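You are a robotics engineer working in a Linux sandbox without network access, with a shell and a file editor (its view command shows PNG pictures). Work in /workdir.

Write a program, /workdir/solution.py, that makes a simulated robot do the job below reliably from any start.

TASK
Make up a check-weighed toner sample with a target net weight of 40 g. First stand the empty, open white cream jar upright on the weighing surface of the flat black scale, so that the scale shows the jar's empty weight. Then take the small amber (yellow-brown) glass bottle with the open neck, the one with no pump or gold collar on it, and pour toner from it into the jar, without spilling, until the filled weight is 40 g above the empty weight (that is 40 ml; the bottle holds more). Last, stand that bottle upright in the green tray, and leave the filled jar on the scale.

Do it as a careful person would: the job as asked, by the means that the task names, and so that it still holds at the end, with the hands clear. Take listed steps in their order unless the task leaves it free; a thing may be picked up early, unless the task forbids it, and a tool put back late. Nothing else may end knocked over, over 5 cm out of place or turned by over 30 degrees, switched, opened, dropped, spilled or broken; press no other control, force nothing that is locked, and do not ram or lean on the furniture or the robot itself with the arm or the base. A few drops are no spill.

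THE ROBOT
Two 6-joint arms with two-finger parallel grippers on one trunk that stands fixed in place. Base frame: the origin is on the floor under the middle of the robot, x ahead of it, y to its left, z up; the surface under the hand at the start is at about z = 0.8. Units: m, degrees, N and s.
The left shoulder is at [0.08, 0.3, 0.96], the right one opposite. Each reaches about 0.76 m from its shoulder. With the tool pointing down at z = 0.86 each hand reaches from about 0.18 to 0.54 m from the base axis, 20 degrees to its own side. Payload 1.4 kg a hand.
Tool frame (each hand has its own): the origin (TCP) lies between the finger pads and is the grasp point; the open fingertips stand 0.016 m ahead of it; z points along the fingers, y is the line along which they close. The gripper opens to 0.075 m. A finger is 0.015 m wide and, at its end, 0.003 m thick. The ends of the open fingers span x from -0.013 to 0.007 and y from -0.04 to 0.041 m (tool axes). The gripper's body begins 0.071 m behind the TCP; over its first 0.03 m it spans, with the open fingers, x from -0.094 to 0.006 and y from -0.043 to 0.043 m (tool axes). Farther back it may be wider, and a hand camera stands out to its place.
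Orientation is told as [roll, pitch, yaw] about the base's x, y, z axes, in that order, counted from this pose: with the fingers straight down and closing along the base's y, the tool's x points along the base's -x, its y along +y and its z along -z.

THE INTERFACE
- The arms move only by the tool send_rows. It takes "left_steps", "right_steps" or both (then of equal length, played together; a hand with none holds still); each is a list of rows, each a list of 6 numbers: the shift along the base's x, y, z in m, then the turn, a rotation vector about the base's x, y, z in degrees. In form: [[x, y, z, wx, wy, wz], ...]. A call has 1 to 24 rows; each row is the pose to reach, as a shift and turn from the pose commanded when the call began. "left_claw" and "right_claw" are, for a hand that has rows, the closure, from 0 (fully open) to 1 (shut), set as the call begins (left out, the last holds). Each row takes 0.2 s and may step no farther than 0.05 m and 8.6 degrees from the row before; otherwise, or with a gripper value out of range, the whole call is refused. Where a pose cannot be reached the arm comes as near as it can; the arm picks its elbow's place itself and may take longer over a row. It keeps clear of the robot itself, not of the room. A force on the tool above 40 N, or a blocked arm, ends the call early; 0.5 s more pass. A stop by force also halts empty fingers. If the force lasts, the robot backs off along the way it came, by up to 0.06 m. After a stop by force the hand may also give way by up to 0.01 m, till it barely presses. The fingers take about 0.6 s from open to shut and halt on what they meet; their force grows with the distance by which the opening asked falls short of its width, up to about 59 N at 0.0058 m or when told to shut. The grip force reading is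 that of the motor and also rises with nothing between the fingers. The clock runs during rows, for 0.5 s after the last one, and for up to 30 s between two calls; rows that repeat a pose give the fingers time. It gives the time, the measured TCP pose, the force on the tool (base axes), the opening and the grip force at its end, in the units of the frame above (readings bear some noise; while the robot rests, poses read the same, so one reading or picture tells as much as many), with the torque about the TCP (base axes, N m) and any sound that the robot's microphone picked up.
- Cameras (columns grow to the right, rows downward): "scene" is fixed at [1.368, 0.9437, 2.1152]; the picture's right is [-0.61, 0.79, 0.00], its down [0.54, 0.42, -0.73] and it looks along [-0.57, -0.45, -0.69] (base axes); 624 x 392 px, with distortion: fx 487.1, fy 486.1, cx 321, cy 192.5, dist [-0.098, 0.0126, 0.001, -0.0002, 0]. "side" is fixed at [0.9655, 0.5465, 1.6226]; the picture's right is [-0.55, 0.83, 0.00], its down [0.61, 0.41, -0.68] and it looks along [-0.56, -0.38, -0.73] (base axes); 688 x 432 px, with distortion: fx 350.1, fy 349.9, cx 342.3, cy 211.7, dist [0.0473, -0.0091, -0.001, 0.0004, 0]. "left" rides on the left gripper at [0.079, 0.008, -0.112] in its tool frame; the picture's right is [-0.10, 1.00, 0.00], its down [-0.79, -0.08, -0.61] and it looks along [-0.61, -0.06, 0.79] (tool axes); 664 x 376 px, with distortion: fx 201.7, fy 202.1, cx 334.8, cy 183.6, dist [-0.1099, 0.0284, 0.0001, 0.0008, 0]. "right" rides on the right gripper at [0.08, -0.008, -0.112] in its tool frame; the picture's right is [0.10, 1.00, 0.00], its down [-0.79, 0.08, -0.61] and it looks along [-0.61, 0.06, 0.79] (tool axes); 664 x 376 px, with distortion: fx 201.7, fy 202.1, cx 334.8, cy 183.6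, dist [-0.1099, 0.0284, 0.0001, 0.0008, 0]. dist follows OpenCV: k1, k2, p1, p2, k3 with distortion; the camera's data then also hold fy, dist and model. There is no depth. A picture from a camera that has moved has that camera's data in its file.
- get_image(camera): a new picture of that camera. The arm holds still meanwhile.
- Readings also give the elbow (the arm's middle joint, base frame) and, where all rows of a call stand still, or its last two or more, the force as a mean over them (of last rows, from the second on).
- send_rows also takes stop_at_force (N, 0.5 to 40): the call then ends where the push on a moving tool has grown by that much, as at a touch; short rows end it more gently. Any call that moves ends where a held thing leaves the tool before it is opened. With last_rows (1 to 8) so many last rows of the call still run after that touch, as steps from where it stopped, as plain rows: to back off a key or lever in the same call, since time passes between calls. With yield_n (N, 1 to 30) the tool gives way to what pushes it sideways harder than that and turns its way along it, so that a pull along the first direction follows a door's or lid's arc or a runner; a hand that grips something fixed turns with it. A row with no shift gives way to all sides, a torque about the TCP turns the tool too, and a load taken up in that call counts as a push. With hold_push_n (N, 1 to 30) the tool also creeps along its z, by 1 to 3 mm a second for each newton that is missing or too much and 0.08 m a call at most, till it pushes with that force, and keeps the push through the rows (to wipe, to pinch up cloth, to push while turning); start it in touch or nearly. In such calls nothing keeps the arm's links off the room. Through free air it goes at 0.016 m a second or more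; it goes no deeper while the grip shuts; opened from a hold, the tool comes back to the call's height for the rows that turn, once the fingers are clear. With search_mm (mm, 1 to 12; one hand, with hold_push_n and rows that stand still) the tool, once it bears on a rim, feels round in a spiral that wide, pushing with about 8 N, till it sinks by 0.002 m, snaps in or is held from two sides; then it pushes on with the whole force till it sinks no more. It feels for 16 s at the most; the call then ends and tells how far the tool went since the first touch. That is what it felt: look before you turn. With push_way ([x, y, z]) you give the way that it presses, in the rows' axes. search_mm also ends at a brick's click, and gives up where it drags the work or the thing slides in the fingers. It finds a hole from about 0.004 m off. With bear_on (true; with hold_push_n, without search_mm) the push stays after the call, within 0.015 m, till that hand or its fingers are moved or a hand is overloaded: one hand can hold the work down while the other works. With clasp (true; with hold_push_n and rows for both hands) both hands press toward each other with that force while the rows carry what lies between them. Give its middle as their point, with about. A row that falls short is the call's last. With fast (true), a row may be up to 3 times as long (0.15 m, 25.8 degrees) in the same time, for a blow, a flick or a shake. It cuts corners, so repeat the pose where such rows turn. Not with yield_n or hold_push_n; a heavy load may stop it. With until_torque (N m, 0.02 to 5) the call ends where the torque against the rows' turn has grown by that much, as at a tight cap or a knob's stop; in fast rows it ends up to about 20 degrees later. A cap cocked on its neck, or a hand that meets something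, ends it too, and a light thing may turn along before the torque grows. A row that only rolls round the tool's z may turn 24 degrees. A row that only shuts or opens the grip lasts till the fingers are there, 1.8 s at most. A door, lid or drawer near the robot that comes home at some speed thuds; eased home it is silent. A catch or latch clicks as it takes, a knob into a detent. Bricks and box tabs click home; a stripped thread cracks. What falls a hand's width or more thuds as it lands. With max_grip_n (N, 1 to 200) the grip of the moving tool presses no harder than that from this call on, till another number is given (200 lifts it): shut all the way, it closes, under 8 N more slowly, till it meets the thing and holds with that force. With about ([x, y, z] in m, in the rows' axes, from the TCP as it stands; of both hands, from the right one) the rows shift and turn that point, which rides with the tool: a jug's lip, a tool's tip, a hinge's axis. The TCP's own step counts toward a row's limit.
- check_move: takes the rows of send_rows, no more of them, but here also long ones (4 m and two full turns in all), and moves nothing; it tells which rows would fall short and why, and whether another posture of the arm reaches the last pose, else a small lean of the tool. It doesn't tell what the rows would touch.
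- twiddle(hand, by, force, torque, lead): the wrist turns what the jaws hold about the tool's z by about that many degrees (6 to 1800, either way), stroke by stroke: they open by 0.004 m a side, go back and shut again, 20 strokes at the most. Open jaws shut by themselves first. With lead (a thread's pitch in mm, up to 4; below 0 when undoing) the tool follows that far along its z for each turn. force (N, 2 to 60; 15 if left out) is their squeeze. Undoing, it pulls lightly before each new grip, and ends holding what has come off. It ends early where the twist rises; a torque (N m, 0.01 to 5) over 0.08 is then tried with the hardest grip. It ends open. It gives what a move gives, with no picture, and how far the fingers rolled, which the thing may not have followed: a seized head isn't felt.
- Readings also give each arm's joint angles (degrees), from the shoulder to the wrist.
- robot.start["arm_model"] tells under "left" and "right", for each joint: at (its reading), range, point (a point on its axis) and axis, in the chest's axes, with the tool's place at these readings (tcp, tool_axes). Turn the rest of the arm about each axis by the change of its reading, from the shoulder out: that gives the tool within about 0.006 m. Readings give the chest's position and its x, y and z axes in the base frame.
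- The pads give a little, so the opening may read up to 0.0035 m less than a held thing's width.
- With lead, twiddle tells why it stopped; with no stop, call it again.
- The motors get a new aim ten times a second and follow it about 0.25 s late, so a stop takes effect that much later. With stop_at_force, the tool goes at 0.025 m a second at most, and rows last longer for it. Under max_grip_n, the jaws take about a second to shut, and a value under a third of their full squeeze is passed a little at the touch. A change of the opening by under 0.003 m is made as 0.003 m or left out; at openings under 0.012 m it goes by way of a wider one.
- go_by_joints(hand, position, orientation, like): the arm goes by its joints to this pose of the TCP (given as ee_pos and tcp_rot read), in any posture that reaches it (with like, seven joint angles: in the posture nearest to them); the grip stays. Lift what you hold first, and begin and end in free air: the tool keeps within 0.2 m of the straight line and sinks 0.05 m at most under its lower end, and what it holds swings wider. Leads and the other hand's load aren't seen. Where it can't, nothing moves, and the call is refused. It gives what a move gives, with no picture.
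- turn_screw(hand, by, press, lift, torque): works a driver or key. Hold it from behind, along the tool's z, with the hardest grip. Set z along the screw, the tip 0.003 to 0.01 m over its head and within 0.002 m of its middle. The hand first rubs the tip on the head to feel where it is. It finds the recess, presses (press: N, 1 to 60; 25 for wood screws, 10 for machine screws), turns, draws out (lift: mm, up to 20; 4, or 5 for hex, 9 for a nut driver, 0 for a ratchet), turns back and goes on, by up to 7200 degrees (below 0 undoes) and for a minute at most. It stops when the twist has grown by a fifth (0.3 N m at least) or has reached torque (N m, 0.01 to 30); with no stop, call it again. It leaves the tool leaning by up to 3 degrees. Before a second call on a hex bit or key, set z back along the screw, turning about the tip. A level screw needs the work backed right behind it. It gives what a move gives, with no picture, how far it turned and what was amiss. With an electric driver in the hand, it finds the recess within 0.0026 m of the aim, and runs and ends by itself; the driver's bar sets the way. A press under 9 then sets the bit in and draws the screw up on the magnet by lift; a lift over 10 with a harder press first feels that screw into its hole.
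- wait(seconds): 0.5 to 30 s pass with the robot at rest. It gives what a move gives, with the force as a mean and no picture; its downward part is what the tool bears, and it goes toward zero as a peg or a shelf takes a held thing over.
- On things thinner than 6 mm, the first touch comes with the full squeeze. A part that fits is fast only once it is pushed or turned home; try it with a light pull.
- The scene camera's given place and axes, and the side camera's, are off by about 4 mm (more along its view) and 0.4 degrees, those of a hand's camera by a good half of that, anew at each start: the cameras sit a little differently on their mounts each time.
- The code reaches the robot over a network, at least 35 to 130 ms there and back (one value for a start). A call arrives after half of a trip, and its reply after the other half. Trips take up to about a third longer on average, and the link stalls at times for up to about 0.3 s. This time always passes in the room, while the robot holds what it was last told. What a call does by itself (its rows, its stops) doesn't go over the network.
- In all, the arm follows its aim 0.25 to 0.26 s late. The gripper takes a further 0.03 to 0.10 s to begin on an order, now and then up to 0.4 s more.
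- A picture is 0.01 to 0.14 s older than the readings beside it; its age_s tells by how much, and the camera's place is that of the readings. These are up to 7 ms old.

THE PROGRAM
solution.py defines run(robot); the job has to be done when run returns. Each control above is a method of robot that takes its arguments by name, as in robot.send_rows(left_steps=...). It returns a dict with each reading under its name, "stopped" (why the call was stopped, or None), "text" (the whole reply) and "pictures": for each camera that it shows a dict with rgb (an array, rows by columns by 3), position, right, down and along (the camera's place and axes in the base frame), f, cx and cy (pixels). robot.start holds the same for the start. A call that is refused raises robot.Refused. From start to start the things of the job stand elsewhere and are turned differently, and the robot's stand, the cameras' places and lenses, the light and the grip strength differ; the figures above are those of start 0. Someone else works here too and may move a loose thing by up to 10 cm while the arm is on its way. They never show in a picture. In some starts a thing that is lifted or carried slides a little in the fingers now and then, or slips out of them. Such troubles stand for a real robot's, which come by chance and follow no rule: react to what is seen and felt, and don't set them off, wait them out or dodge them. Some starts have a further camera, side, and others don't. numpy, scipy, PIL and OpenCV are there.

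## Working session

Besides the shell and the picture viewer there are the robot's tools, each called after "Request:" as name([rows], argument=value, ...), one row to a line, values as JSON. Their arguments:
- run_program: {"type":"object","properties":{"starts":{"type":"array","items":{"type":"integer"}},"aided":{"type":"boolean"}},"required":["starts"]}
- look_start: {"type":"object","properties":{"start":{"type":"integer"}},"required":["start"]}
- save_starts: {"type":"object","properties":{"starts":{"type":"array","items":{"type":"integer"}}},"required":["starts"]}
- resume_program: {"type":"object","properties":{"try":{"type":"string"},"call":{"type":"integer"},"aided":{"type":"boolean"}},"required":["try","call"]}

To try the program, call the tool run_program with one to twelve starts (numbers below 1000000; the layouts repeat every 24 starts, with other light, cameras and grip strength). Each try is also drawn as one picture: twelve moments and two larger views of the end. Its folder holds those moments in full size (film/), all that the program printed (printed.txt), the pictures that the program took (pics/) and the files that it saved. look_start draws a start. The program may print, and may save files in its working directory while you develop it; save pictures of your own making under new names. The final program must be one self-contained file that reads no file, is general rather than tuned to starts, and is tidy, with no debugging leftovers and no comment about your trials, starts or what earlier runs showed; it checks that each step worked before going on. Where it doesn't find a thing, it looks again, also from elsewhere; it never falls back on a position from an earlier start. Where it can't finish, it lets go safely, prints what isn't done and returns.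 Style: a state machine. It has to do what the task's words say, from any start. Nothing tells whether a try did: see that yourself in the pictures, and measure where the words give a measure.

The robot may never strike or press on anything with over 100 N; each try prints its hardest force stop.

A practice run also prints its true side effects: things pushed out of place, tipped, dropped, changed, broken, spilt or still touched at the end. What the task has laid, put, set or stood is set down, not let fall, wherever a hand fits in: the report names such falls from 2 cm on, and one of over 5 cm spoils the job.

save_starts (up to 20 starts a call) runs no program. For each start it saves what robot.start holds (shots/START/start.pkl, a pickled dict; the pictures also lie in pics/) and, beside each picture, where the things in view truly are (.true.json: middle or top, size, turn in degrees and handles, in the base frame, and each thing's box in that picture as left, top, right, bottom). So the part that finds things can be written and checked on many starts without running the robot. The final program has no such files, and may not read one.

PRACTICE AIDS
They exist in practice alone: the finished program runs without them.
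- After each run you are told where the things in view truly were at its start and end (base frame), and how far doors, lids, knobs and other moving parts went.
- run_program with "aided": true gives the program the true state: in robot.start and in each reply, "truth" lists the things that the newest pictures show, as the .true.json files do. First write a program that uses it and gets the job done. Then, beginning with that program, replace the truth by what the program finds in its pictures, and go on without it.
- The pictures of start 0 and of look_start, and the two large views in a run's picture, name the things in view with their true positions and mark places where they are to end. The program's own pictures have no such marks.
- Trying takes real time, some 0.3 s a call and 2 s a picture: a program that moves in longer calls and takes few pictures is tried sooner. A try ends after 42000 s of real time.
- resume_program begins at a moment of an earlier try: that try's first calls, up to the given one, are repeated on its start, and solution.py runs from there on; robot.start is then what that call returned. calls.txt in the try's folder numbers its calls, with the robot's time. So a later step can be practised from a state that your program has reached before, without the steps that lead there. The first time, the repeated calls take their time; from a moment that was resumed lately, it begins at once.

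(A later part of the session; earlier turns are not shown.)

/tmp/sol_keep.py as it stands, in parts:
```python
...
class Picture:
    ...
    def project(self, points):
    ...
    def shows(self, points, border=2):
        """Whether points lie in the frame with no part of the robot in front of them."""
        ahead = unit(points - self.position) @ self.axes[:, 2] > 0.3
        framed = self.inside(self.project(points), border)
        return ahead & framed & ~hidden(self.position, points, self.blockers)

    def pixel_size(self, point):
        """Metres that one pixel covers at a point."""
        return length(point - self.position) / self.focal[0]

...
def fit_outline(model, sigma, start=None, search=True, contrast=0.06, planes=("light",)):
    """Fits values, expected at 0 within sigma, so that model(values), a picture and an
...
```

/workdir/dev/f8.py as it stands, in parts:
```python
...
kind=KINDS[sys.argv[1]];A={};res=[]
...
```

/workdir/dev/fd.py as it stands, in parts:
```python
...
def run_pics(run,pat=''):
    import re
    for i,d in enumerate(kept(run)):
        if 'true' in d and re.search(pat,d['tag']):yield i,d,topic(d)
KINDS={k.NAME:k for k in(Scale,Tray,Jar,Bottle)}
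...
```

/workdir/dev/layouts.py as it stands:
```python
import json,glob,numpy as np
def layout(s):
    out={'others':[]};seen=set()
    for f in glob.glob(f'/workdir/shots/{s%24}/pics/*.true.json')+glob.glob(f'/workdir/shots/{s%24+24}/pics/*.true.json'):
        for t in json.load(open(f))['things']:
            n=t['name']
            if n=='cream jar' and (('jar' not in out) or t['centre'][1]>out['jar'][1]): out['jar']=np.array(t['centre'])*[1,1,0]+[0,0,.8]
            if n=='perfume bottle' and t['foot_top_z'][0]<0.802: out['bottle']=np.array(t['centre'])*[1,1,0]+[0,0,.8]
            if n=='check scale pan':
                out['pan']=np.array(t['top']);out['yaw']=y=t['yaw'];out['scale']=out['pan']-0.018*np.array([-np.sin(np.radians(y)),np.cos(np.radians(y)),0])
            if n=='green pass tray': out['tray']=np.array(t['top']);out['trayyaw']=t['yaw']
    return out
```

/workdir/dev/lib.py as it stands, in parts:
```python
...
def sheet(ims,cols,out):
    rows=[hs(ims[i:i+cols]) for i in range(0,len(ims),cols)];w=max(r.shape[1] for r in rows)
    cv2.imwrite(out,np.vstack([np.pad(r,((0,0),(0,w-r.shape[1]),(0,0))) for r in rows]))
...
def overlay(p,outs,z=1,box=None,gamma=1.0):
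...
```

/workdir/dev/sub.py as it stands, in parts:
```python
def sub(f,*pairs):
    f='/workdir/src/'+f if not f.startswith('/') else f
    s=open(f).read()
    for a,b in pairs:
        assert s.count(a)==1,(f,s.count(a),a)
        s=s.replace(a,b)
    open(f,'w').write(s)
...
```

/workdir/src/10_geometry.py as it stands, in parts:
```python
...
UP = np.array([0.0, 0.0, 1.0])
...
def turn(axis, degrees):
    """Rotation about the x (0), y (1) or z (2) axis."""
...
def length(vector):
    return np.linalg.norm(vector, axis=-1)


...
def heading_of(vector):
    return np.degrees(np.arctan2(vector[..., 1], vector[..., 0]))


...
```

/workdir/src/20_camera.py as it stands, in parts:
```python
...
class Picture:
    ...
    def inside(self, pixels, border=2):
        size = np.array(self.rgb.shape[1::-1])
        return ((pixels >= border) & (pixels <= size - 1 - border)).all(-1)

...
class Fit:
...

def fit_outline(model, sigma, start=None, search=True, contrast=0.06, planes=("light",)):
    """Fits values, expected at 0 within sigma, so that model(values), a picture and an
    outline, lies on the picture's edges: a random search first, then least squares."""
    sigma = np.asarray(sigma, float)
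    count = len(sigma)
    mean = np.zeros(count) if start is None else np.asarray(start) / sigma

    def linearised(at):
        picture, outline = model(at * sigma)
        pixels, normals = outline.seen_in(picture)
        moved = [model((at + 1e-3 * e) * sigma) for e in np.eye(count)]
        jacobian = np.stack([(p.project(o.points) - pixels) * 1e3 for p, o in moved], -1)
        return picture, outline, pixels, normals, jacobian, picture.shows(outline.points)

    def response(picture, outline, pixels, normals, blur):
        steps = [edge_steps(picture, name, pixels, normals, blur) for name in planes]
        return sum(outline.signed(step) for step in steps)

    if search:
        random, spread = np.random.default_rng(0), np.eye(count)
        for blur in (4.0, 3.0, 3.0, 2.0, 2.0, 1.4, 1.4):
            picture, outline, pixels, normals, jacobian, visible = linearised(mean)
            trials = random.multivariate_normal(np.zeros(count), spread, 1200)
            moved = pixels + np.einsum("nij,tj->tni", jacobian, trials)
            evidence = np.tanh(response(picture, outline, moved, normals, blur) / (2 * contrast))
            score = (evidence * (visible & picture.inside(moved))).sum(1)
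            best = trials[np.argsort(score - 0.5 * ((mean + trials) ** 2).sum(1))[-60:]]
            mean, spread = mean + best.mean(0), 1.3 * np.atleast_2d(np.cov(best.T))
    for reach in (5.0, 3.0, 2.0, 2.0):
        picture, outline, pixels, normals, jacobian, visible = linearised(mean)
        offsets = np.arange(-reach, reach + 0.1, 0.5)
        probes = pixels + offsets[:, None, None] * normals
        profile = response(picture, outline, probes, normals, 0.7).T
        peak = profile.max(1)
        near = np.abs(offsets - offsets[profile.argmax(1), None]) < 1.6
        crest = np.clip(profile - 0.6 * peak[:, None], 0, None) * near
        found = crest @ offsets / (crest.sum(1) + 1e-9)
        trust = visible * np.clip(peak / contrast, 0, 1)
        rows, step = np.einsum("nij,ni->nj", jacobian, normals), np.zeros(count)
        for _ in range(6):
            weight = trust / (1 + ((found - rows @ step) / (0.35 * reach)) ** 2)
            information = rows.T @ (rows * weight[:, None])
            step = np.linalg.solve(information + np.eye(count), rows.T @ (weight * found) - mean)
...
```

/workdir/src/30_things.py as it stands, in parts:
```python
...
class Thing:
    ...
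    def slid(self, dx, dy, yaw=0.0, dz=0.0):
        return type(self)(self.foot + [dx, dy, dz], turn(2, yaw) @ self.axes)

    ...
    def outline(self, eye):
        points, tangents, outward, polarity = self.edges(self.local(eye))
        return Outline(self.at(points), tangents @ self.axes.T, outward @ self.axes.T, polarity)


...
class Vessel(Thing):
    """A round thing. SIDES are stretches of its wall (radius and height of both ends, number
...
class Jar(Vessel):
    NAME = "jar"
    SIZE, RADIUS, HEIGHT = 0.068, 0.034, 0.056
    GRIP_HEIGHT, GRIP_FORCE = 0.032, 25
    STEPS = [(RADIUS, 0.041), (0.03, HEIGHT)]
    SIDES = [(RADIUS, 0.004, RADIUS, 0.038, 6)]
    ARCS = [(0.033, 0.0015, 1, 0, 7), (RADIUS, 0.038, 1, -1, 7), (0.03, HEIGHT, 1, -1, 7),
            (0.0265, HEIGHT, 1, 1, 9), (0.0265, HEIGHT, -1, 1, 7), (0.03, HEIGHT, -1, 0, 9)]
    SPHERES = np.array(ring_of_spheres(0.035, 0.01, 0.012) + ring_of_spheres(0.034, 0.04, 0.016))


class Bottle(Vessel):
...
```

```bash
cd /workdir && cat src/80*.py; cd dev; for f in build.sh lib.py log.py aid.py cheat.py x1.py fake.py fd.py f8.py sub.py; do echo "#### $f"; cat $f; done
```

```text
# ----------------------------------------------------------------------------
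# The job, as a state machine
# ----------------------------------------------------------------------------

NET_WEIGHT, TOLERANCE = 40.0, 1.3
GRAMS_PER_DEGREE = 2.0
SIGHTINGS = 6
TRIES = 7


class Job:
    """Each state does one step, checks it, and returns the next state. A step that has not
    worked raises Trouble, which leads to `recover` or, in the end, to `give_up`."""

    def __init__(self, robot):
        self.bench = Bench(robot)
        self.arms, self.things = self.bench.arms, self.bench.things
        self.empty_weight = None
        self.net_weight = 0.0
        self.poured = False

    def run(self):
        state, visits = self.clear_view, collections.Counter()
        while state:
            log('STATE', state.__name__, self.bench.reading['t'])  #DEV
            visits[state] += 1
            if visits[state] > (3 * TRIES if state == self.recover else TRIES):
                state = self.give_up
            try:
                state = state()
            except (Trouble, self.bench.robot.Refused) as trouble:
                print(f"{state.__name__}: {trouble}")
                log('TROUBLE', trouble)  #DEV
                state = self.recover

    def stands_on(self, kind, base):
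        return kind in self.things and base in self.things and self.things[base].carries(self.things[kind])

    def next_step(self):
        if Scale not in self.things:
            return self.find_scale
        if any(len(arm.sightings) < SIGHTINGS for arm in self.arms):
            return self.calibrate
        if self.bench.missing:
            return self.find_things
        if self.bench.holder(Jar):
            return self.place_jar
        if not self.stands_on(Jar, Scale):
            return self.put_back if self.bench.holder(Bottle) else self.pick_jar
        if self.empty_weight is None:
            return self.weigh_empty
        if self.bench.holder(Bottle):
            return self.place_bottle if self.poured else self.pour
        if not (self.poured and self.stands_on(Bottle, Tray)):
            return self.pick_bottle
        return self.check_result

    # Getting to know the bench

    def clear_view(self):
        for arm in self.arms:
            arm.let_go()
            self.bench.park(arm)
        return self.find_scale

    def find_scale(self):
        self.bench.find(Scale)
        return self.next_step()

    def calibrate(self):
        """Each arm learns its own errors from unlike views of the scale."""
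        scale = self.things[Scale]
        for arm in self.arms:
            def sameness(joints):
                return sum(np.exp(-(length(joints - seen[0]) / 60.0) ** 2) for seen in arm.sightings)

            self.bench.park(self.bench.other(arm))
            arm.forget()
            for _ in self.bench.views([arm], scale.foot, 0.25, 75.0, 2 * SIGHTINGS, sameness):
                arm.sight(self.bench.look(arm), scale)
                if len(arm.sightings) >= SIGHTINGS:
                    break
            if len(arm.sightings) < SIGHTINGS or arm.misfit > 40.0:
                arm.forget()
                self.bench.lose(Scale)
        self.things[Scale] = scale.slid(*np.mean([arm.error[15:] for arm in self.arms], 0))
        for arm in self.arms:
            arm.anchor(self.things[Scale])
        self.bench.park(*self.arms)
        self.bench.align_fixed_cameras()
        return self.next_step()

    def find_things(self):
        for kind in self.bench.missing:
            self.bench.find(kind)
        self.bench.map_clutter()
        return self.next_step()

    # The jar

    def pick_jar(self):
        def cost(choice):
            arm, lean = choice
            room = self.bench.room(arm, Jar, [])
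            put = plan_put(arm, room, ideal_grip(Jar, lean), *self.things[Scale].spots())
            return plan_pick(arm, room, self.things[Jar], lean).cost + min(put.cost, 8.0) + abs(lean - 30) / 80

        arm, lean = min(itertools.product(self.arms, (15.0, 30.0, 40.0, 50.0, 56.0)), key=cost)
        self.bench.pick(arm, Jar, lean)
        return self.place_jar

    def place_jar(self):
        return self.place(Jar, Scale)

    def place(self, kind, base):
        arm = self.bench.holder(kind)
        self.bench.park(self.bench.other(arm))
        plan = plan_put(arm, self.bench.room(arm), arm.grip, *self.things[base].spots())
        if plan.cost == np.inf:
            return self.pass_on
        plan.needed_for('put')  #DEV
        self.bench.move(arm, plan.joints[0])
        self.bench.confirm(base)
        self.bench.put(arm, plan)
        self.bench.track(kind, arm)
        return self.next_step()

    def weigh_jar(self):
        """Reads the display from close by, with both hands off the jar."""
        for reader in self.bench.views(self.arms, self.things[Scale].display.foot, 0.17, 70.0, 6):
            weight = self.bench.weigh([reader], 5)
            if weight is not None:
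                return weight if weight > 5.0 else self.bench.lose(Jar)
        self.bench.lose(Scale)

    def weigh_empty(self):
        self.empty_weight = self.weigh_jar()
        print(f"The empty jar weighs {self.empty_weight:.0f} g.")
        return self.next_step()

    # The bottle

    def pick_bottle(self):
        jar, display = self.things[Jar], self.things[Scale].display

        def cost(choice):
            arm, lean = choice
            room, grip = self.bench.room(arm, Bottle, []), ideal_grip(Bottle, lean)
            pour = 0.0 if self.poured else plan_pour(arm, room, grip, jar, display).cost
            put = plan_put(arm, room, grip, *self.things[Tray].spots()).cost
            return plan_pick(arm, room, self.things[Bottle], lean).cost + min(pour, 12.0) + min(put, 4.0)

        arm, lean = min(itertools.product(self.arms, (56.0, 50.0, 44.0, 60.0)), key=cost)
        self.bench.pick(arm, Bottle, lean)
        return self.next_step()

    def pour(self):
        arm, jar, display = self.bench.holder(Bottle), self.things[Jar], self.things[Scale].display
        helper = self.bench.other(arm)
        self.bench.park(helper)
        plan = plan_pour(arm, self.bench.room(arm), arm.grip, jar, display)
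        if plan.cost == np.inf:
            return self.pass_on
        plan.needed_for(f'pour {np.array(plan.way)}')  #DEV
        self.bench.move(arm, plan.joints[0])
        self.bench.confirm(Scale)
        arm.sight(self.bench.look(arm), self.things[Scale])
        for _ in self.bench.views([helper], display.foot, 0.18, 70.0, 4, other_postures=plan.joints):
            if self.bench.read([helper]) is not None:
                break
        if length(self.bench.track(Jar, helper, arm).foot - jar.foot) < 0.008:
            self.things[Jar] = jar
        pouring = Pouring(arm, self.things[Jar], plan.way)
        try:
            self.dose(pouring, [helper, arm])
        except Trouble:
            arm.tried.append(plan.joints[0])
            raise
        finally:
            if arm.grip:
                pouring.end()
        self.net_weight = self.weigh_net([helper, arm], 3)
        self.poured = self.net_weight > NET_WEIGHT - TOLERANCE
        return self.next_step()

    def weigh_net(self, readers, count):
        weight = self.bench.weigh(readers, count)
        if weight is None:
            raise Trouble("the display could not be read")
        return weight - self.empty_weight if weight > self.empty_weight - 5.0 else self.bench.lose(Jar)

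    def dose(self, pouring, readers):
        """Tilts further in steps that shrink as the weight comes near."""
        self.net_weight, step = self.weigh_net(readers, 2), 0.0
        while self.net_weight < NET_WEIGHT - 0.6:
            if pouring.tilt >= (POUR_TILTS[-1] + 6.0 if self.net_weight > 2.0 else 90.0):
                raise Trouble("no more toner comes")
            self.bench.track_held(pouring.arm)
            pouring.tilt_to(pouring.tilt + step)
            expected = self.net_weight + step * GRAMS_PER_DEGREE
            self.net_weight = self.weigh_net(readers, 2 if expected < NET_WEIGHT - 8.0 else 3)
            while self.net_weight > expected + 8.0 and pouring.lift_off_rim():
                log('  TOUCH', self.net_weight)  #DEV
                self.net_weight = self.weigh_net(readers, 2)
            log('  POUR', round(pouring.tilt, 1), round(float(pouring.arm.held.tilt), 1), round(self.net_weight, 1), self.bench.reading['t'])  #DEV
            step = np.clip(0.75 * (NET_WEIGHT - self.net_weight) / GRAMS_PER_DEGREE, 0.6, 9.0)

    def place_bottle(self):
        return self.place(Bottle, Tray)

    # Detours

    def pass_on(self):
        """Stands what is held near the bench's middle, to be taken anew by either hand."""
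        self.bench.put_aside(self.bench.holder(Vessel), BENCH_MIDDLE)
        return self.next_step()

    def put_back(self):
        self.bench.put_aside(self.bench.holder(Bottle), self.bench.last_seen[Bottle])
        return self.next_step()

    def recover(self):
        for arm in self.bench.free_arms:
            arm.let_go()
        for arm in self.arms:
            self.bench.rise_clear(arm)
        self.bench.park(*self.bench.free_arms)
        return self.next_step()

    # The end

    def check_result(self):
        self.net_weight = self.weigh_jar() - self.empty_weight
        self.poured = self.net_weight > NET_WEIGHT - 2 * TOLERANCE
        if not self.poured:
            return self.next_step()
        self.bench.park(*self.arms)
        verdict = "Done" if self.net_weight < NET_WEIGHT + 2 * TOLERANCE else "Not on target"
        print(f"{verdict}: the jar on the scale holds {self.net_weight:.0f} g, and the bottle stands in the tray.")

    def give_up(self):
        for arm in self.arms * 3:
            with contextlib.suppress(Trouble, self.bench.robot.Refused):
                if arm.grip:
                    self.bench.put_aside(arm, self.bench.last_seen[type(arm.grip)])
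                arm.let_go()
                self.bench.park(arm)
        steps = {"standing the jar on the scale": self.stands_on(Jar, Scale),
                 f"pouring {NET_WEIGHT:.0f} g (the jar holds {self.net_weight:.0f} g)": self.poured,
                 "standing the bottle in the tray": self.stands_on(Bottle, Tray)}
        print("Not done: " + ("; ".join(step for step, done in steps.items() if not done) or "the final check"))


class Pouring:
    """The bottle tilting about its lip, over the jar."""

    def __init__(self, arm, jar, way):
        self.arm, self.jar, self.way = arm, jar, way
        self.tilt, self.rise = POUR_TILTS[0], 0.0

    def postures(self, tilts, rise):
        joints, slack = self.arm.chain.solve(*pouring_pose(self.arm.grip, self.jar, self.way, tilts, rise))
        if slack[0] < 0.2:
            raise Trouble("the bottle cannot be tilted that far")
        return joints[slack >= 0.2]

    def tilt_to(self, tilt):
        lead = self.arm.lead + self.arm.miss * [0.9, 0.9, 0.9, 0.0, 0.0, 0.0]
        self.arm.follow(self.postures(np.array([tilt]), self.rise), 0.5, lead)
        if tilt == self.tilt:
            self.arm.settle(0.003)
        self.tilt = tilt

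    def lift_off_rim(self):
        """Raises the bottle a little, as it seems to rest on the jar; False once it is too high for that."""
        if self.rise > 0.01:
            return False
        self.rise += 0.004
        self.arm.follow(self.postures(np.array([self.tilt]), self.rise), 0.5)
        return True

    def end(self):
        self.arm.follow(self.postures(np.linspace(self.tilt, POUR_TILTS[0], 7), np.linspace(self.rise, 0.015, 7)), 0.8)


def run(robot):
    Job(robot).run()
#### build.sh
#!/bin/bash
# build.sh [extra dev files...]
cd /workdir; cat src/*.py dev/log.py dev/aid.py $(for f in "$@"; do echo dev/$f.py; done) > solution.py; python -m py_compile solution.py && rm -rf __pycache__
#### lib.py
import glob,pickle,sys,json,os
import numpy as np
np.set_printoptions(precision=4,suppress=True,linewidth=200)
_src=''.join(open(f).read() for f in sorted(glob.glob('/workdir/src/*.py')))
exec(compile(_src,'solution_src','exec'),globals())
def from_rpy(r): return Rotation.from_euler('xyz',r,degrees=True).as_matrix()@FINGERS_DOWN
def hs(ims):
    h=max(i.shape[0] for i in ims);return np.hstack([np.pad(i,((0,h-i.shape[0]),(0,0),(0,0))) for i in ims])
def sheet(ims,cols,out):
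    rows=[hs(ims[i:i+cols]) for i in range(0,len(ims),cols)];w=max(r.shape[1] for r in rows)
    cv2.imwrite(out,np.vstack([np.pad(r,((0,0),(0,w-r.shape[1]),(0,0))) for r in rows]))
def rect(pic,o,u,v,ur,vr,res,gamma=1.0,st=None):
    U,V=np.meshgrid(np.arange(*ur,res),np.arange(*vr,res))
    px=pic.project(o+U[...,None]*u+V[...,None]*v).astype(np.float32)
    im=cv2.remap(pic.rgb,px,None,cv2.INTER_CUBIC)[:,:,::-1]
    im=(np.clip(im/255.,0,1)**gamma*255).astype(np.uint8).copy()
    if st:
        for a in np.arange(np.ceil(ur[0]/st)*st,ur[1],st):
            x=int(round((a-ur[0])/res));im[::4,min(x,im.shape[1]-1)]=(0,0,255);cv2.putText(im,str(int(round(a*1000))),(x+1,12),0,0.35,(0,0,255))
        for a in np.arange(np.ceil(vr[0]/st)*st,vr[1],st):
            x=int(round((a-vr[0])/res));im[min(x,im.shape[0]-1),::4]=(0,0,255);cv2.putText(im,str(int(round(a*1000))),(0,x-1),0,0.35,(0,0,255))
    return im
def kept(run):
    out=[]
    for fn in sorted(glob.glob(f'/workdir/runs/{run}/kept*.pkl'),key=lambda s:(len(s),s)):
        with open(fn,'rb') as f:
            while True:
                try:d=pickle.load(f)
                except EOFError:break
                out.append(d)
    return out
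def topic(d):
    p=Picture(d|{'rgb':cv2.imdecode(d['img'],1)});p.blockers=d['blockers'];return p
VERBOSE=False
def log(*a):
    if VERBOSE:print(*a)
class Stub:
    def __init__(s,n=0): s.start=pickle.load(open(f'/workdir/shots/{n}/start.pkl','rb'))
    def get_image(s,camera): return s.start
def things_of(s):
    from layouts import layout
    L=layout(s)
    return Scale(at_height(L['scale'],.8),turn(2,L['yaw'])),Jar(L['jar']),Bottle(L['bottle']),Tray(at_height(L['tray'],.8),turn(2,L['trayyaw']))
def overlay(p,outs,z=1,box=None,gamma=1.0):
    im=(255*(p.rgb[:,:,::-1]/255)**gamma).astype(np.uint8);o=np.zeros(2)
    if box is not None:
        c,w,h=box;im=cv2.getRectSubPix(im,(w,h),tuple(float(round(x)) for x in c));o=np.round(c)-[(w-1)/2,(h-1)/2]
    im=cv2.resize(im,None,fx=z,fy=z,interpolation=cv2.INTER_CUBIC)
    for pts,col in zip(outs,[(0,0,255),(0,255,0),(255,0,0)]):
        for q,v in zip(p.project(pts),p.shows(pts)):
            cv2.circle(im,tuple(int(round(x)) for x in np.clip((q-o+.5)*z-.5,-99,9999)),1,col if v else (0,255,255),-1)
    return im
#### log.py

# ---- dev logging ----
import pickle, time as _time
np.set_printoptions(precision=4,suppress=True,linewidth=200)
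_LOG=open('log.txt','w');_PICS=[]
def log(*a):
    print(*a,file=_LOG);_LOG.flush()
def keep(tag,pic,**kw):
    d=dict(tag=tag,img=cv2.imencode('.png',pic.rgb.astype(np.uint8))[1],f=pic.focal[0],fy=pic.focal[1],cx=pic.centre[0],cy=pic.centre[1],dist=pic.dist,position=pic.position,right=pic.axes[:,0],down=pic.axes[:,1],along=pic.axes[:,2],blockers=pic.blockers,**kw)
    _PICS.append(1)
    with open('kept%d.pkl'%(len(_PICS)//80),'ab') as f: pickle.dump(d,f)
#### aid.py

# ---- dev: truth stands in for finding; pictures are kept ----
TRUTH={}
_run=run
def note_truth(r):
    tr=r.get('truth') or []
    if isinstance(tr,dict): tr=tr.get('things',[])
    TRUTH['last']=tr
    for t in tr:
        n=t['name']
        if n=='check scale':TRUTH[Scale]=Scale(at_height(t['centre'],.8),turn(2,t['yaw']))
        elif n=='green pass tray':TRUTH[Tray]=Tray(at_height(t['top'],.8),turn(2,t['yaw']))
        elif 'centre' in t and 'size' in t:
            kind={'cream jar':Jar,'perfume bottle':Bottle}.get(n)
            if kind is Jar and any(u['name']=='jar lid' and length(np.array(u['centre'][:2])-t['centre'][:2])<.01 for u in tr):kind=None
            if kind is Jar and Jar in TRUTH and length(TRUTH[Jar].foot[:2]-t['centre'][:2])>.13 and t['centre'][1]<TRUTH[Jar].foot[1]+.05:kind=None
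            if kind is Bottle and abs(t['foot_top_z'][0]-.804)<.002 and not(Tray in TRUTH and length(TRUTH[Tray].foot[:2]-t['centre'][:2])<.15):kind=None
            if kind:
                TRUTH[kind]=kind(np.array(t['centre'])-kind.HEIGHT/2*UP);TRUTH[kind.NAME]=t
            else:TRUTH.setdefault('others',{})[tuple(np.round(t['centre'][:2],2))]=t
        elif 'top' in t and 'tray' in n:TRUTH.setdefault('others',{})[n]=t
class Spy:
    def __init__(s,robot):s.r=robot;s.start=robot.start;s.Refused=robot.Refused;note_truth(robot.start)
    def __getattr__(s,n):return getattr(s.r,n)
    def get_image(s,**k):
        r=s.r.get_image(**k);note_truth(r);return r
import inspect
def caller():
    return '/'.join([f.function for f in inspect.stack(0)[2:7] if f.function in dir(Job)+dir(Bench) and f.function!='run'][::-1])
_look,_overview,_track,_read=Bench.look,Bench.overview,Bench.track,Bench.read
def truths():
    return dict(truth=TRUTH['last'],true={k.NAME:(v.foot,v.axes) for k,v in TRUTH.items() if isinstance(k,type)})
def look(s,arm):
    p=_look(s,arm);tag=caller()
    keep(tag,p,hand=arm.hand,joints=arm.joints,error=arm.error,mount=arm.mount,t=s.reading['t'],believed={k.NAME:(v.foot,v.axes) for k,v in s.things.items()},held=[(a.hand,a.grip.NAME,a.held.foot,a.held.axes,a.pose) for a in s.arms if a.grip],**truths())
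    for a in s.arms:
        if a.grip and TRUTH.get(a.grip.NAME) in TRUTH['last']:
            t=TRUTH[a.grip.NAME];log('    held err',len(_PICS)-1,((t['centre']-a.held.at(a.grip.HEIGHT/2*UP))*1e3).round(),t['tilt'],round(float(a.held.tilt),1))
    return p
def overview(s):
    ps=_overview(s)
    for n,p in ps.items():keep(caller(),p,hand=n,t=s.reading['t'],believed={k.NAME:(v.foot,v.axes) for k,v in s.things.items()},**truths())
    return ps
def track(s,kind,*arms):
    old=s.things[kind]
    try:th=_track(s,kind,*arms)
    except Trouble:
        if not CHEAT or length(TRUTH[kind].foot-old.foot)>.02:raise
        log('  CHEAT track',len(_PICS)-1);th=s.things[kind]=TRUTH[kind]
    if kind in TRUTH:log('    track err',len(_PICS)-1,((TRUTH[kind].foot-th.foot)*1e3).round(1))
    return th
def read(s,arms):
    v=_read(s,arms);log('    read',v,getattr(read_display,'note',''));return v
Bench.look,Bench.overview,Bench.track,Bench.read=look,overview,track,read
CHEAT=False
def run(robot):
    _run(Spy(robot))
#### cheat.py
CHEAT=True
def find(s,kind):
    s.overview()
    if kind not in TRUTH:
        for a in s.arms:s.look(a)
    if kind is Scale:
        for a in s.arms:s.look(a)
    else:
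        for arm in s.views([a for a in s.arms if not a.grip],TRUTH[kind].foot+.03*UP,*((.3,50.) if kind is Tray else (.22,50.)),3):
            s.look(arm);break
    s.things[kind]=TRUTH[kind]
def map_clutter(s):
    d=np.full(MAP.shape[:2],1.0)
    for t in TRUTH.get('others',{}).values():
        th=Thing(at_height(t.get('centre',t.get('top')),.8),turn(2,t['yaw']))
        d=np.minimum(d,block_distance(th.local(MAP),t['size'][:2],0.01,1.0))
    s.clutter=np.maximum(d,0).astype(np.float32)
def confirm(s,kind):
    for a in s.arms:
        if a.grip:s.look(a)
    s.overview()
    if length(TRUTH[kind].foot-s.things[kind].foot)>.01:s.lose(kind)
Bench.find,Bench.map_clutter,Bench.confirm=find,map_clutter,confirm
#### x1.py
def calibrate(self):
    b=self.bench;scale=self.things[Scale]
    for arm in self.arms[:1]:
        seen=[]
        def shot(tag):keep(tag,_look(b,arm),hand=arm.hand,joints=arm.joints,error=arm.error,mount=arm.mount,held=[],**truths())
        for _ in b.views([arm], scale.foot, 0.25, 75.0, 12, lambda j:sum(np.exp(-(length(j-s)/60.)**2) for s in seen)):
            q=arm.goal.copy();seen.append(q);shot('arrive');b.wait(1.5);shot('wait')
            if len(seen)<=6:
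                for s in(1,-1):
                    d=s*np.array([6,-5,5,-5,6,6.]);arm.follow([q+d]);arm.follow([q],.4);shot(f'from{s}')
        b.park(arm)
Job.calibrate=calibrate
#### fake.py
# crude offline robot: perfect arms, still pictures; catches coding errors
import sys,os,pickle,json,glob,numpy as np
os.makedirs('/tmp/fk',exist_ok=True);sys.path.insert(0,'/workdir/dev');os.chdir('/tmp/fk')
exec(open('/workdir/solution.py').read())
from layouts import layout
n=int(sys.argv[1]);L=layout(n)
TRUTH.update({Scale:Scale(at_height(L['scale'],.8),turn(2,L['yaw'])),Jar:Jar(L['jar']),Bottle:Bottle(L['bottle']),Tray:Tray(at_height(L['tray'],.8),turn(2,L['trayyaw']))})
keep=lambda *a,**k:None
class Fake:
    class Refused(Exception):pass
    def __init__(s):
        s.start=pickle.load(open(f'/workdir/shots/{n}/start.pkl','rb'));s.r=dict(s.start);s.aim={};s.held={};s.tilt=0
        for h in HANDS:s.aim[h]=np.array(s.r[h+'_ee_pos']),Rotation.from_euler('xyz',s.r[h+'_tcp_rot'],degrees=True).as_matrix()@FINGERS_DOWN
    def get_image(s,camera):return s.start
    def check_move(s,**k):return {}
    def wait(s,seconds):s.r['t']+=seconds;return dict(s.r)
    def send_rows(s,**k):
        for h in HANDS:
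            if h+'_steps' in k:
                rows=np.array(k[h+'_steps']);assert len(rows)<=24;Rs=from_rotvec(np.r_[np.zeros((1,3)),rows[:,3:]])
                assert length(np.diff(np.r_[np.zeros((1,3)),rows[:,:3]],axis=0)).max()<.05 and length(to_rotvec(Rs[1:]@Rs[:-1].swapaxes(1,2))).max()<8.6
                p,R=s.aim[h]=s.aim[h][0]+rows[-1,:3],Rs[-1]@s.aim[h][1];c=k.get(h+'_claw')
                if c==1:
                    kind=min((Jar,Bottle),key=lambda k:length(TRUTH[k].foot-p));s.held[h]=TRUTH[kind].seen_from(p,R);s.r[h+'_finger_gap']=2*kind.RADIUS-.002
                if c==0:s.held.pop(h,None);s.r[h+'_finger_gap']=.075
                if h in s.held:
                    t=s.held[h].carried_by(p,R);floor=.818 if TRUTH[Scale].distance(at_height(t.foot,.81))<0 else .802
                    p=p+UP*max(0,floor-t.foot[2]);TRUTH[type(t)]=s.held[h].carried_by(p,R);s.tilt=max(s.tilt,t.tilt)
                s.r[h+'_ee_pos']=p;s.r[h+'_tcp_rot']=Rotation.from_matrix(R@FINGERS_DOWN).as_euler('xyz',degrees=True);s.r['t']=round(s.r['t']+.6+.2*len(rows),1)
        return dict(s.r)
robot=Fake()
def sight(s,p,sc):s.sightings.append((s.joints,));return True
Arm.sight=sight
refit=lambda p,t,*a:type(t)(TRUTH[type(t)].foot,t.axes)
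read_display=lambda p,s:40+int(max(0,robot.tilt-73)*1.8)
import time;t=time.time();run(robot);print(n,'sim',robot.r['t'],'cpu',round(time.time()-t))
#### fd.py
from lib import *
from layouts import layout
def start_pics(n):
    st=Stub(n);b=Bench(st);return b,b.overview()
def run_pics(run,pat=''):
    import re
    for i,d in enumerate(kept(run)):
        if 'true' in d and re.search(pat,d['tag']):yield i,d,topic(d)
KINDS={k.NAME:k for k in(Scale,Tray,Jar,Bottle)}
def judge(E,thing,r=.03):
    near=length(MAP[...,:2]-thing.foot[:2])<r;M=E.max(0);far=length(MAP[...,:2]-thing.foot[:2])>2.5*r
    i=np.unravel_index(np.where(near,M,-9).argmax(),M.shape);j=np.unravel_index(np.where(far,M,-9).argmax(),M.shape)
    return M[i],M[j],(MAP[i]-thing.foot)[:2]*1e3,YAWS[E[:,i[0],i[1]].argmax()]-heading_of(thing.axes[:,0]),MAP[j][:2]
#### f8.py
# edge offsets of the outline after a fit, per part
import lib
from fd import *
np.set_printoptions(precision=1)
kind=KINDS[sys.argv[1]];A={};res=[]
for run in sys.argv[3:]:
    for i,d,p in run_pics(run,sys.argv[2]):
        if kind.NAME not in d['true'] or run=='011_start21' and i>45:continue
        th=kind(*d['true'][kind.NAME]);c=th.foot+th.HEIGHT/2*UP
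        if not p.shows(c[None],40)[0] or not .09<length(c-p.position)<.3 or any(h[1]==kind.NAME for h in d.get('held',[])):continue
        f=fit_outline(lambda v:(p,th.slid(*v).outline(p.position)),[.007,.007,1,.003],planes=kind.PLANES);t=th.slid(*f.values)
        v=turn(2,-heading_of(c-p.position))@f.values[[0,1,3]]*1e3
        res.append(f'{run[-2:]}:{i} {f.support:.2f} {v.round()}')
        o=t.outline(p.position);px,n=o.seen_in(p);off=np.arange(-5,5.1,.25)
        if len(px)!=len(th.outline(c+[1,0,1]).points):continue
        for nm in('light','amber'):
            e=edge_steps(p,nm,px+off[:,None,None]*1e-3/p.pixel_size(c)*n,n,.7);A.setdefault(nm,[]).append(np.tanh(e/.1))
print(' | '.join(res))
cnt=[s[-1] for s in kind.SIDES for _ in(0,1)]+[a[-1] for a in kind.ARCS];e=np.cumsum([0]+cnt)
for nm,a in A.items():
    a=np.array(a)
    for k in range(len(cnt)):
        s=a[:,:,e[k]:e[k+1]];m=s.mean((0,2));ab=np.abs(s).mean((0,2));print(nm,k,f'signed {m[np.abs(m).argmax()]:.2f} at {off[np.abs(m).argmax()]}  abs {ab.max():.2f} at {off[ab.argmax()]} (base {ab[-1]:.2f})')
#### sub.py
def sub(f,*pairs):
    f='/workdir/src/'+f if not f.startswith('/') else f
    s=open(f).read()
    for a,b in pairs:
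        assert s.count(a)==1,(f,s.count(a),a)
        s=s.replace(a,b)
    open(f,'w').write(s)
def between(f,a,b,new):
    f='/workdir/src/'+f if not f.startswith('/') else f
    s=open(f).read();i=s.index(a);j=s.index(b,i+1) if b else len(s)
    open(f,'w').write(s[:i]+new+s[j:])
```

```bash
cd /workdir/dev && ls ../runs && rm -f disp.pkl && python - <<'E'
from sub import *
sub('30_things.py',("""    ARCS = [(0.033, 0.0015, 1, 0, 7), (RADIUS, 0.038, 1, -1, 7), (0.03, HEIGHT, 1, -1, 7),
            (0.0265, HEIGHT, 1, 1, 9), (0.0265, HEIGHT, -1, 1, 7), (0.03, HEIGHT, -1, 0, 9)]""",
"""    ARCS = [(0.033, 0.002, 1, 0, 7), (0.0335, 0.039, 1, -1, 7), (0.0265, HEIGHT, 1, 1, 9),
            (0.03, HEIGHT, -1, 0, 9)]"""))
sub('/workdir/dev/f8.py',("if len(px)!=len(th.outline(c+[1,0,1]).points):continue","if len(px)!=sum(2*s[-1] for s in kind.SIDES)+sum(a[-1] for a in kind.ARCS):continue"))
E
python f8.py jar . $(ls ../runs | tail -12)
```

```text
003_start0
004_start0
005_start10
005_start4
006_start13
007_start13
008_start14
009_start11
009_start2
010_start11
011_start1
011_start21
011_start6
011_start8
012_start21
013_start6
t1:9 0.98 [-1. -1.  3.] | t1:11 0.93 [ 3. -4.  1.] | t1:14 0.73 [ 0. -2.  2.] | t1:15 0.91 [-2.  2.  2.] | t1:24 0.91 [-2. -1.  1.] | t1:25 0.86 [ 0. -1.  2.] | t1:26 0.66 [ 3. -0.  2.] | t1:29 0.93 [-2. -0.  1.] | t1:30 0.91 [-3. -1.  1.] | t1:31 0.86 [-2. -0.  1.] | t1:32 0.89 [-2.  0.  1.] | t1:33 0.64 [-2.  0.  1.] | t1:40 0.95 [-2. -1.  2.] | t1:41 0.93 [-3.  2.  1.] | t1:42 0.95 [-3.  2.  1.] | t1:43 0.93 [-3.  2.  1.] | t1:44 0.95 [-3.  2.  1.] | t1:45 0.95 [-3.  2.  1.] | t1:46 0.84 [-3.  0. -1.] | t1:47 0.64 [-3.  0. -1.] | t1:48 0.64 [ 0. -1. -1.] | t1:49 0.32 [-1.  3. -1.] | t1:82 1.00 [ 1. -2.  0.] | t1:92 0.78 [ 1. -2.  0.] | t1:95 0.78 [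 1. -2.  0.] | t1:97 0.78 [ 1. -2.  0.] | 21:24 0.86 [-1. -1.  2.] | 21:25 0.86 [-1. -2.  2.] | 21:26 0.89 [-1. -3.  1.] | 21:27 0.86 [-1. -3.  1.] | 21:28 0.77 [-1. -3.  1.] | 21:35 0.82 [-2.  0.  2.] | 21:36 0.95 [-2.  2. -0.] | 21:37 0.93 [-2.  2. -0.] | 21:38 0.93 [-2.  2. -0.] | 21:39 0.91 [-2.  2. -0.] | 21:40 0.93 [-2.  2. -0.] | t8:6 0.95 [2. 0. 1.] | t8:13 0.96 [ 0. -3. -2.] | t8:25 0.86 [ 3. -1.  3.] | t8:26 0.82 [ 3. -1.  3.] | t8:27 0.73 [ 3. -1.  2.] | t8:28 0.66 [ 4. -2.  3.] | t8:29 0.61 [ 3. -1.  3.] | t8:36 0.95 [-1.  1.  1.] | t8:37 0.91 [-1.  3.  2.] | t8:38 0.91 [-1.  3.  2.] | t8:39 0.89 [-1.  3.  2.] | t8:40 0.91 [-1.  3.  1.] | t8:41 0.93 [-1.  3.  2.]
light 0 signed -0.77 at 0.0  abs 0.81 at 0.25 (base 0.11)
light 1 signed -0.78 at 0.25  abs 0.85 at 0.25 (base 0.11)
light 2 signed -0.62 at -0.25  abs 0.64 at -0.25 (base 0.26)
light 3 signed -0.56 at 0.25  abs 0.59 at 0.0 (base 0.26)
light 4 signed 0.78 at 0.0  abs 0.83 at 0.0 (base 0.32)
light 5 signed -0.88 at 0.25  abs 0.90 at 0.25 (base 0.13)
amber 0 signed -0.16 at 2.0  abs 0.24 at 1.75 (base 0.10)
amber 1 signed -0.15 at 2.0  abs 0.21 at 0.5 (base 0.09)
amber 2 signed -0.12 at 1.5  abs 0.14 at 1.25 (base 0.08)
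amber 3 signed 0.07 at -0.25  abs 0.12 at 0.0 (base 0.08)
amber 4 signed -0.17 at 0.0  abs 0.22 at -0.25 (base 0.10)
amber 5 signed -0.14 at -3.25  abs 0.32 at 0.75 (base 0.10)
```

```bash
cd /workdir/dev && cat f4.py; python f8.py bottle . $(ls ../runs | tail -12)
```

```text
from fd import *
kind=KINDS[sys.argv[1]];ims=[]
for run in sys.argv[3:]:
    for i,d,p in run_pics(run,sys.argv[2]):
        if kind.NAME not in d['true']:continue
        th=kind(*d['true'][kind.NAME]);c=th.foot+th.HEIGHT/2*UP
        if not p.shows(c[None])[0] or length(c-p.position)>.35 or any(h[1]==kind.NAME for h in d.get('held',[])):continue
        s=int(.125/p.pixel_size(c));im=overlay(p,[th.outline(p.position).points],200/s,(p.project(c),s,s));cv2.putText(im,f'{run[-2:]} {i}',(2,12),0,.4,(0,255,255));ims.append(im[:199,:199])
print(len(ims));sheet(ims[:32],8,'../view/a.png')
t1:21 0.48 [ 2.  2. -4.] | t1:46 0.52 [ 4.  0. -2.] | t1:47 0.57 [ 3. -0. -2.] | t1:48 0.57 [ 5. -0. -0.] | t1:49 0.55 [ 3. -0.  0.] | t1:120 0.59 [12.  2.  0.] | 21:21 0.43 [-3. -0. -6.] | 21:41 0.50 [6. 3. 4.] | 21:42 0.57 [4. 3. 4.] | 21:43 0.45 [2. 3. 4.] | 21:44 0.39 [1. 3. 4.] | t8:22 0.59 [ 1. -0. -7.] | t8:42 0.66 [9. 2. 2.] | t8:43 0.48 [3. 3. 5.] | t8:44 0.57 [4. 2. 5.] | t8:45 0.70 [4. 2. 6.] | t8:90 0.36 [4. 1. 4.]
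light 0 signed 0.33 at -3.25  abs 0.44 at 0.0 (base 0.08)
light 1 signed 0.33 at -0.5  abs 0.44 at -0.5 (base 0.06)
light 2 signed 0.56 at 1.25  abs 0.62 at 1.0 (base 0.15)
light 3 signed 0.58 at 1.25  abs 0.65 at 1.0 (base 0.09)
light 4 signed 0.60 at -0.75  abs 0.61 at -0.5 (base 0.12)
light 5 signed 0.66 at -0.25  abs 0.66 at -0.25 (base 0.06)
light 6 signed 0.22 at 2.25  abs 0.25 at 2.25 (base 0.17)
light 7 signed 0.63 at 0.25  abs 0.73 at 0.0 (base 0.09)
amber 0 signed -0.59 at -0.75  abs 0.66 at -1.0 (base 0.09)
amber 1 signed -0.79 at -1.0  abs 0.79 at -1.0 (base 0.06)
amber 2 signed -0.59 at 0.75  abs 0.77 at 0.5 (base 0.16)
amber 3 signed -0.74 at 0.75  abs 0.85 at 0.75 (base 0.15)
amber 4 signed -0.84 at -1.25  abs 0.88 at -1.0 (base 0.10)
amber 5 signed -0.87 at -0.5  abs 0.87 at -0.5 (base 0.08)
amber 6 signed -0.52 at 0.25  abs 0.52 at 0.25 (base 0.16)
amber 7 signed -0.84 at -0.25  abs 0.92 at -0.25 (base 0.05)
```

```bash
cd /workdir/dev && cat > f4.py <<'E'
from fd import *
kind=KINDS[sys.argv[1]];ims=[];Z=int(os.environ.get('Z',200));FIT=os.environ.get('FIT');N=int(os.environ.get('N',32))
for run in sys.argv[3:]:
    for i,d,p in run_pics(run,sys.argv[2]):
        if kind.NAME not in d['true']:continue
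        th=kind(*d['true'][kind.NAME]);c=th.foot+th.HEIGHT/2*UP
        if not p.shows(c[None],30)[0] or length(c-p.position)>.3 or any(h[1]==kind.NAME for h in d.get('held',[])):continue
        if FIT: th=th.slid(*fit_outline(lambda v:(p,th.slid(*v).outline(p.position)),[.007,.007,1,.003],planes=kind.PLANES).values)
        s=int(.125/p.pixel_size(c));im=overlay(p,[th.outline(p.position).points],Z/s,(p.project(c),s,s));cv2.putText(im,f'{run[-2:]} {i}',(2,12),0,.4,(0,255,255));ims.append(im[:Z-1,:Z-1])
print(len(ims));sheet(ims[:N],1600//Z,'../view/a.png')
E
Z=400 N=12 FIT=1 python f4.py bottle . 011_start8 011_start1 011_start21
```

```text
27
```

View /workdir/view/a.png

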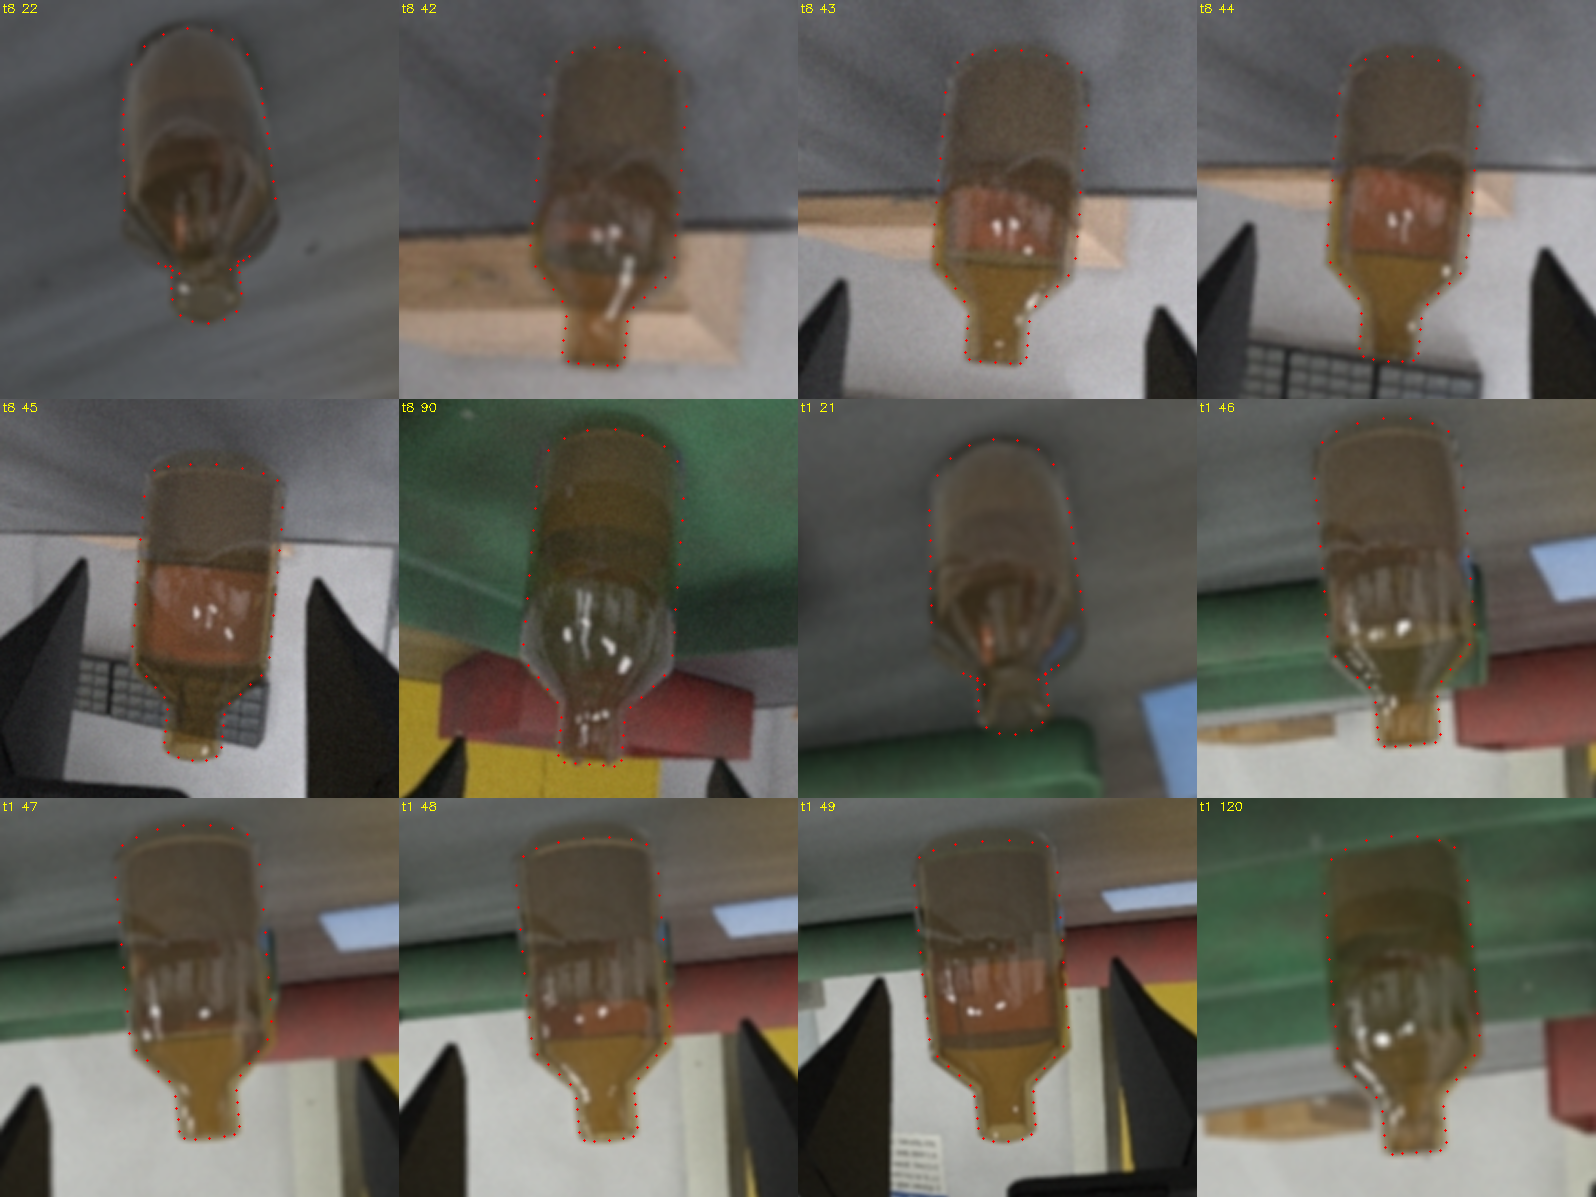

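```bash
cd /workdir/dev && python - <<'E'
from sub import *
sub('20_camera.py',("def fit_outline(model, sigma, start=None, search=True, contrast=0.06, planes=(\"light\",)):","def fit_outline(model, sigma, planes=(\"light\",), softness=1.0, contrast=0.06):"),
("    mean = np.zeros(count) if start is None else np.asarray(start) / sigma\n","    mean = np.zeros(count)\n"),
("""    if search:
        random, spread = np.random.default_rng(0), np.eye(count)
        for blur in (4.0, 3.0, 3.0, 2.0, 2.0, 1.4, 1.4):
            picture, outline, pixels, normals, jacobian, visible = linearised(mean)
            trials = random.multivariate_normal(np.zeros(count), spread, 1200)
            moved = pixels + np.einsum("nij,tj->tni", jacobian, trials)
            evidence = np.tanh(response(picture, outline, moved, normals, blur) / (2 * contrast))
            score = (evidence * (visible & picture.inside(moved))).sum(1)
            best = trials[np.argsort(score - 0.5 * ((mean + trials) ** 2).sum(1))[-60:]]
            mean, spread = mean + best.mean(0), 1.3 * np.atleast_2d(np.cov(best.T))
    for reach in (5.0, 3.0, 2.0, 2.0):
""","""    random, spread = np.random.default_rng(0), np.eye(count)
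    for blur in (4.0, 3.0, 3.0, 2.0, 2.0, 1.4, 1.4):
        picture, outline, pixels, normals, jacobian, visible = linearised(mean)
        trials = random.multivariate_normal(np.zeros(count), spread, 1200)
        moved = pixels + np.einsum("nij,tj->tni", jacobian, trials)
        evidence = np.tanh(response(picture, outline, moved, normals, blur) / (2 * contrast))
        score = (evidence * (visible & picture.inside(moved))).sum(1)
        best = trials[np.argsort(score - 0.5 * ((mean + trials) ** 2).sum(1))[-60:]]
        mean, spread = mean + best.mean(0), 1.3 * np.cov(best.T)
    for reach in softness * np.array([5.0, 3.0, 2.0, 2.0]):
"""),
("profile = response(picture, outline, probes, normals, 0.7).T","profile = response(picture, outline, probes, normals, 0.7 * softness).T"),
("None]) < 1.6","None]) < 1.6 * softness"))
E
cat > f9.py <<'E'
import lib
from fd import *
np.set_printoptions(precision=2)
kind=Bottle;D=[]
for run in sorted(os.listdir('../runs')):
    for i,d,p in run_pics(run,'.'):
        if kind.NAME not in d['true'] or run=='011_start21' and i>45:continue
        th=kind(*d['true'][kind.NAME]);c=th.foot+th.HEIGHT/2*UP
        if not p.shows(c[None],40)[0] or not .09<length(c-p.position)<.3 or any(h[1]==kind.NAME for h in d.get('held',[])):continue
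        D.append((run,i,p,th))
oe=Vessel.edges
def test(planes,soft,pol,contrast=.06):
    def edges(s,eye):
        e=oe(s,eye);e[3]=e[3]*0+pol;return e
    Bottle.edges=edges;R=[];neg=[]
    for run,i,p,th in D:
        for sh,out in(((.003,-.004),R),((.04,.05),neg),((-.0,-.06),neg)):
            t=th.slid(*sh);f=fit_outline(lambda v:(p,t.slid(*v).outline(p.position)),[.007,.007,1,.003],planes,soft,contrast)
            v=turn(2,-heading_of(th.foot-p.position))@(t.slid(*f.values).foot-th.foot)*1e3
            if f.visible>.35:out.append([f.support,*v])
    R=np.array(R);neg=np.array(neg);print(planes,soft,pol,'sup',np.sort(R[:,0])[[0,1,len(R)//2]],'neg',np.sort(neg[:,0])[-3:],'mean',R[:,1:].mean(0),'sd',R[:,1:].std(0))
for planes,pol in((('light','amber'),0),(('amber',),-1)):
    for soft in(1,1.5,2,2.6):test(planes,soft,pol)
E
python f9.py
```

```text
('light', 'amber') 1 0 sup [0.36 0.39 0.55] neg [0.52 0.59 0.61] mean [3.95 1.5  1.03] sd [3.49 1.39 3.95]
('light', 'amber') 1.5 0 sup [0.43 0.52 0.64] neg [0.68 0.7  0.7 ] mean [4.63 1.5  0.79] sd [3.49 1.29 4.61]
('light', 'amber') 2 0 sup [0.55 0.59 0.68] neg [0.77 0.8  0.86] mean [5.27 1.62 0.36] sd [3.39 1.24 5.11]
('light', 'amber') 2.6 0 sup [0.57 0.66 0.77] neg [0.8  0.86 0.93] mean [ 6.    1.61 -0.15] sd [3.34 1.24 5.56]
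('amber',) 1 -1 sup [0.32 0.45 0.61] neg [0.45 0.55 0.57] mean [6.58 1.45 0.62] sd [4.17 1.25 4.64]
('amber',) 1.5 -1 sup [0.48 0.5  0.64] neg [0.59 0.64 0.66] mean [ 6.73  1.48 -0.06] sd [3.66 1.18 5.27]
('amber',) 2 -1 sup [0.55 0.57 0.7 ] neg [0.73 0.77 0.82] mean [ 7.33  1.51 -0.6 ] sd [3.54 1.16 5.82]
('amber',) 2.6 -1 sup [0.57 0.61 0.77] neg [0.8  0.8  0.86] mean [ 8.72  1.45 -1.76] sd [5.21 1.19 6.99]
```

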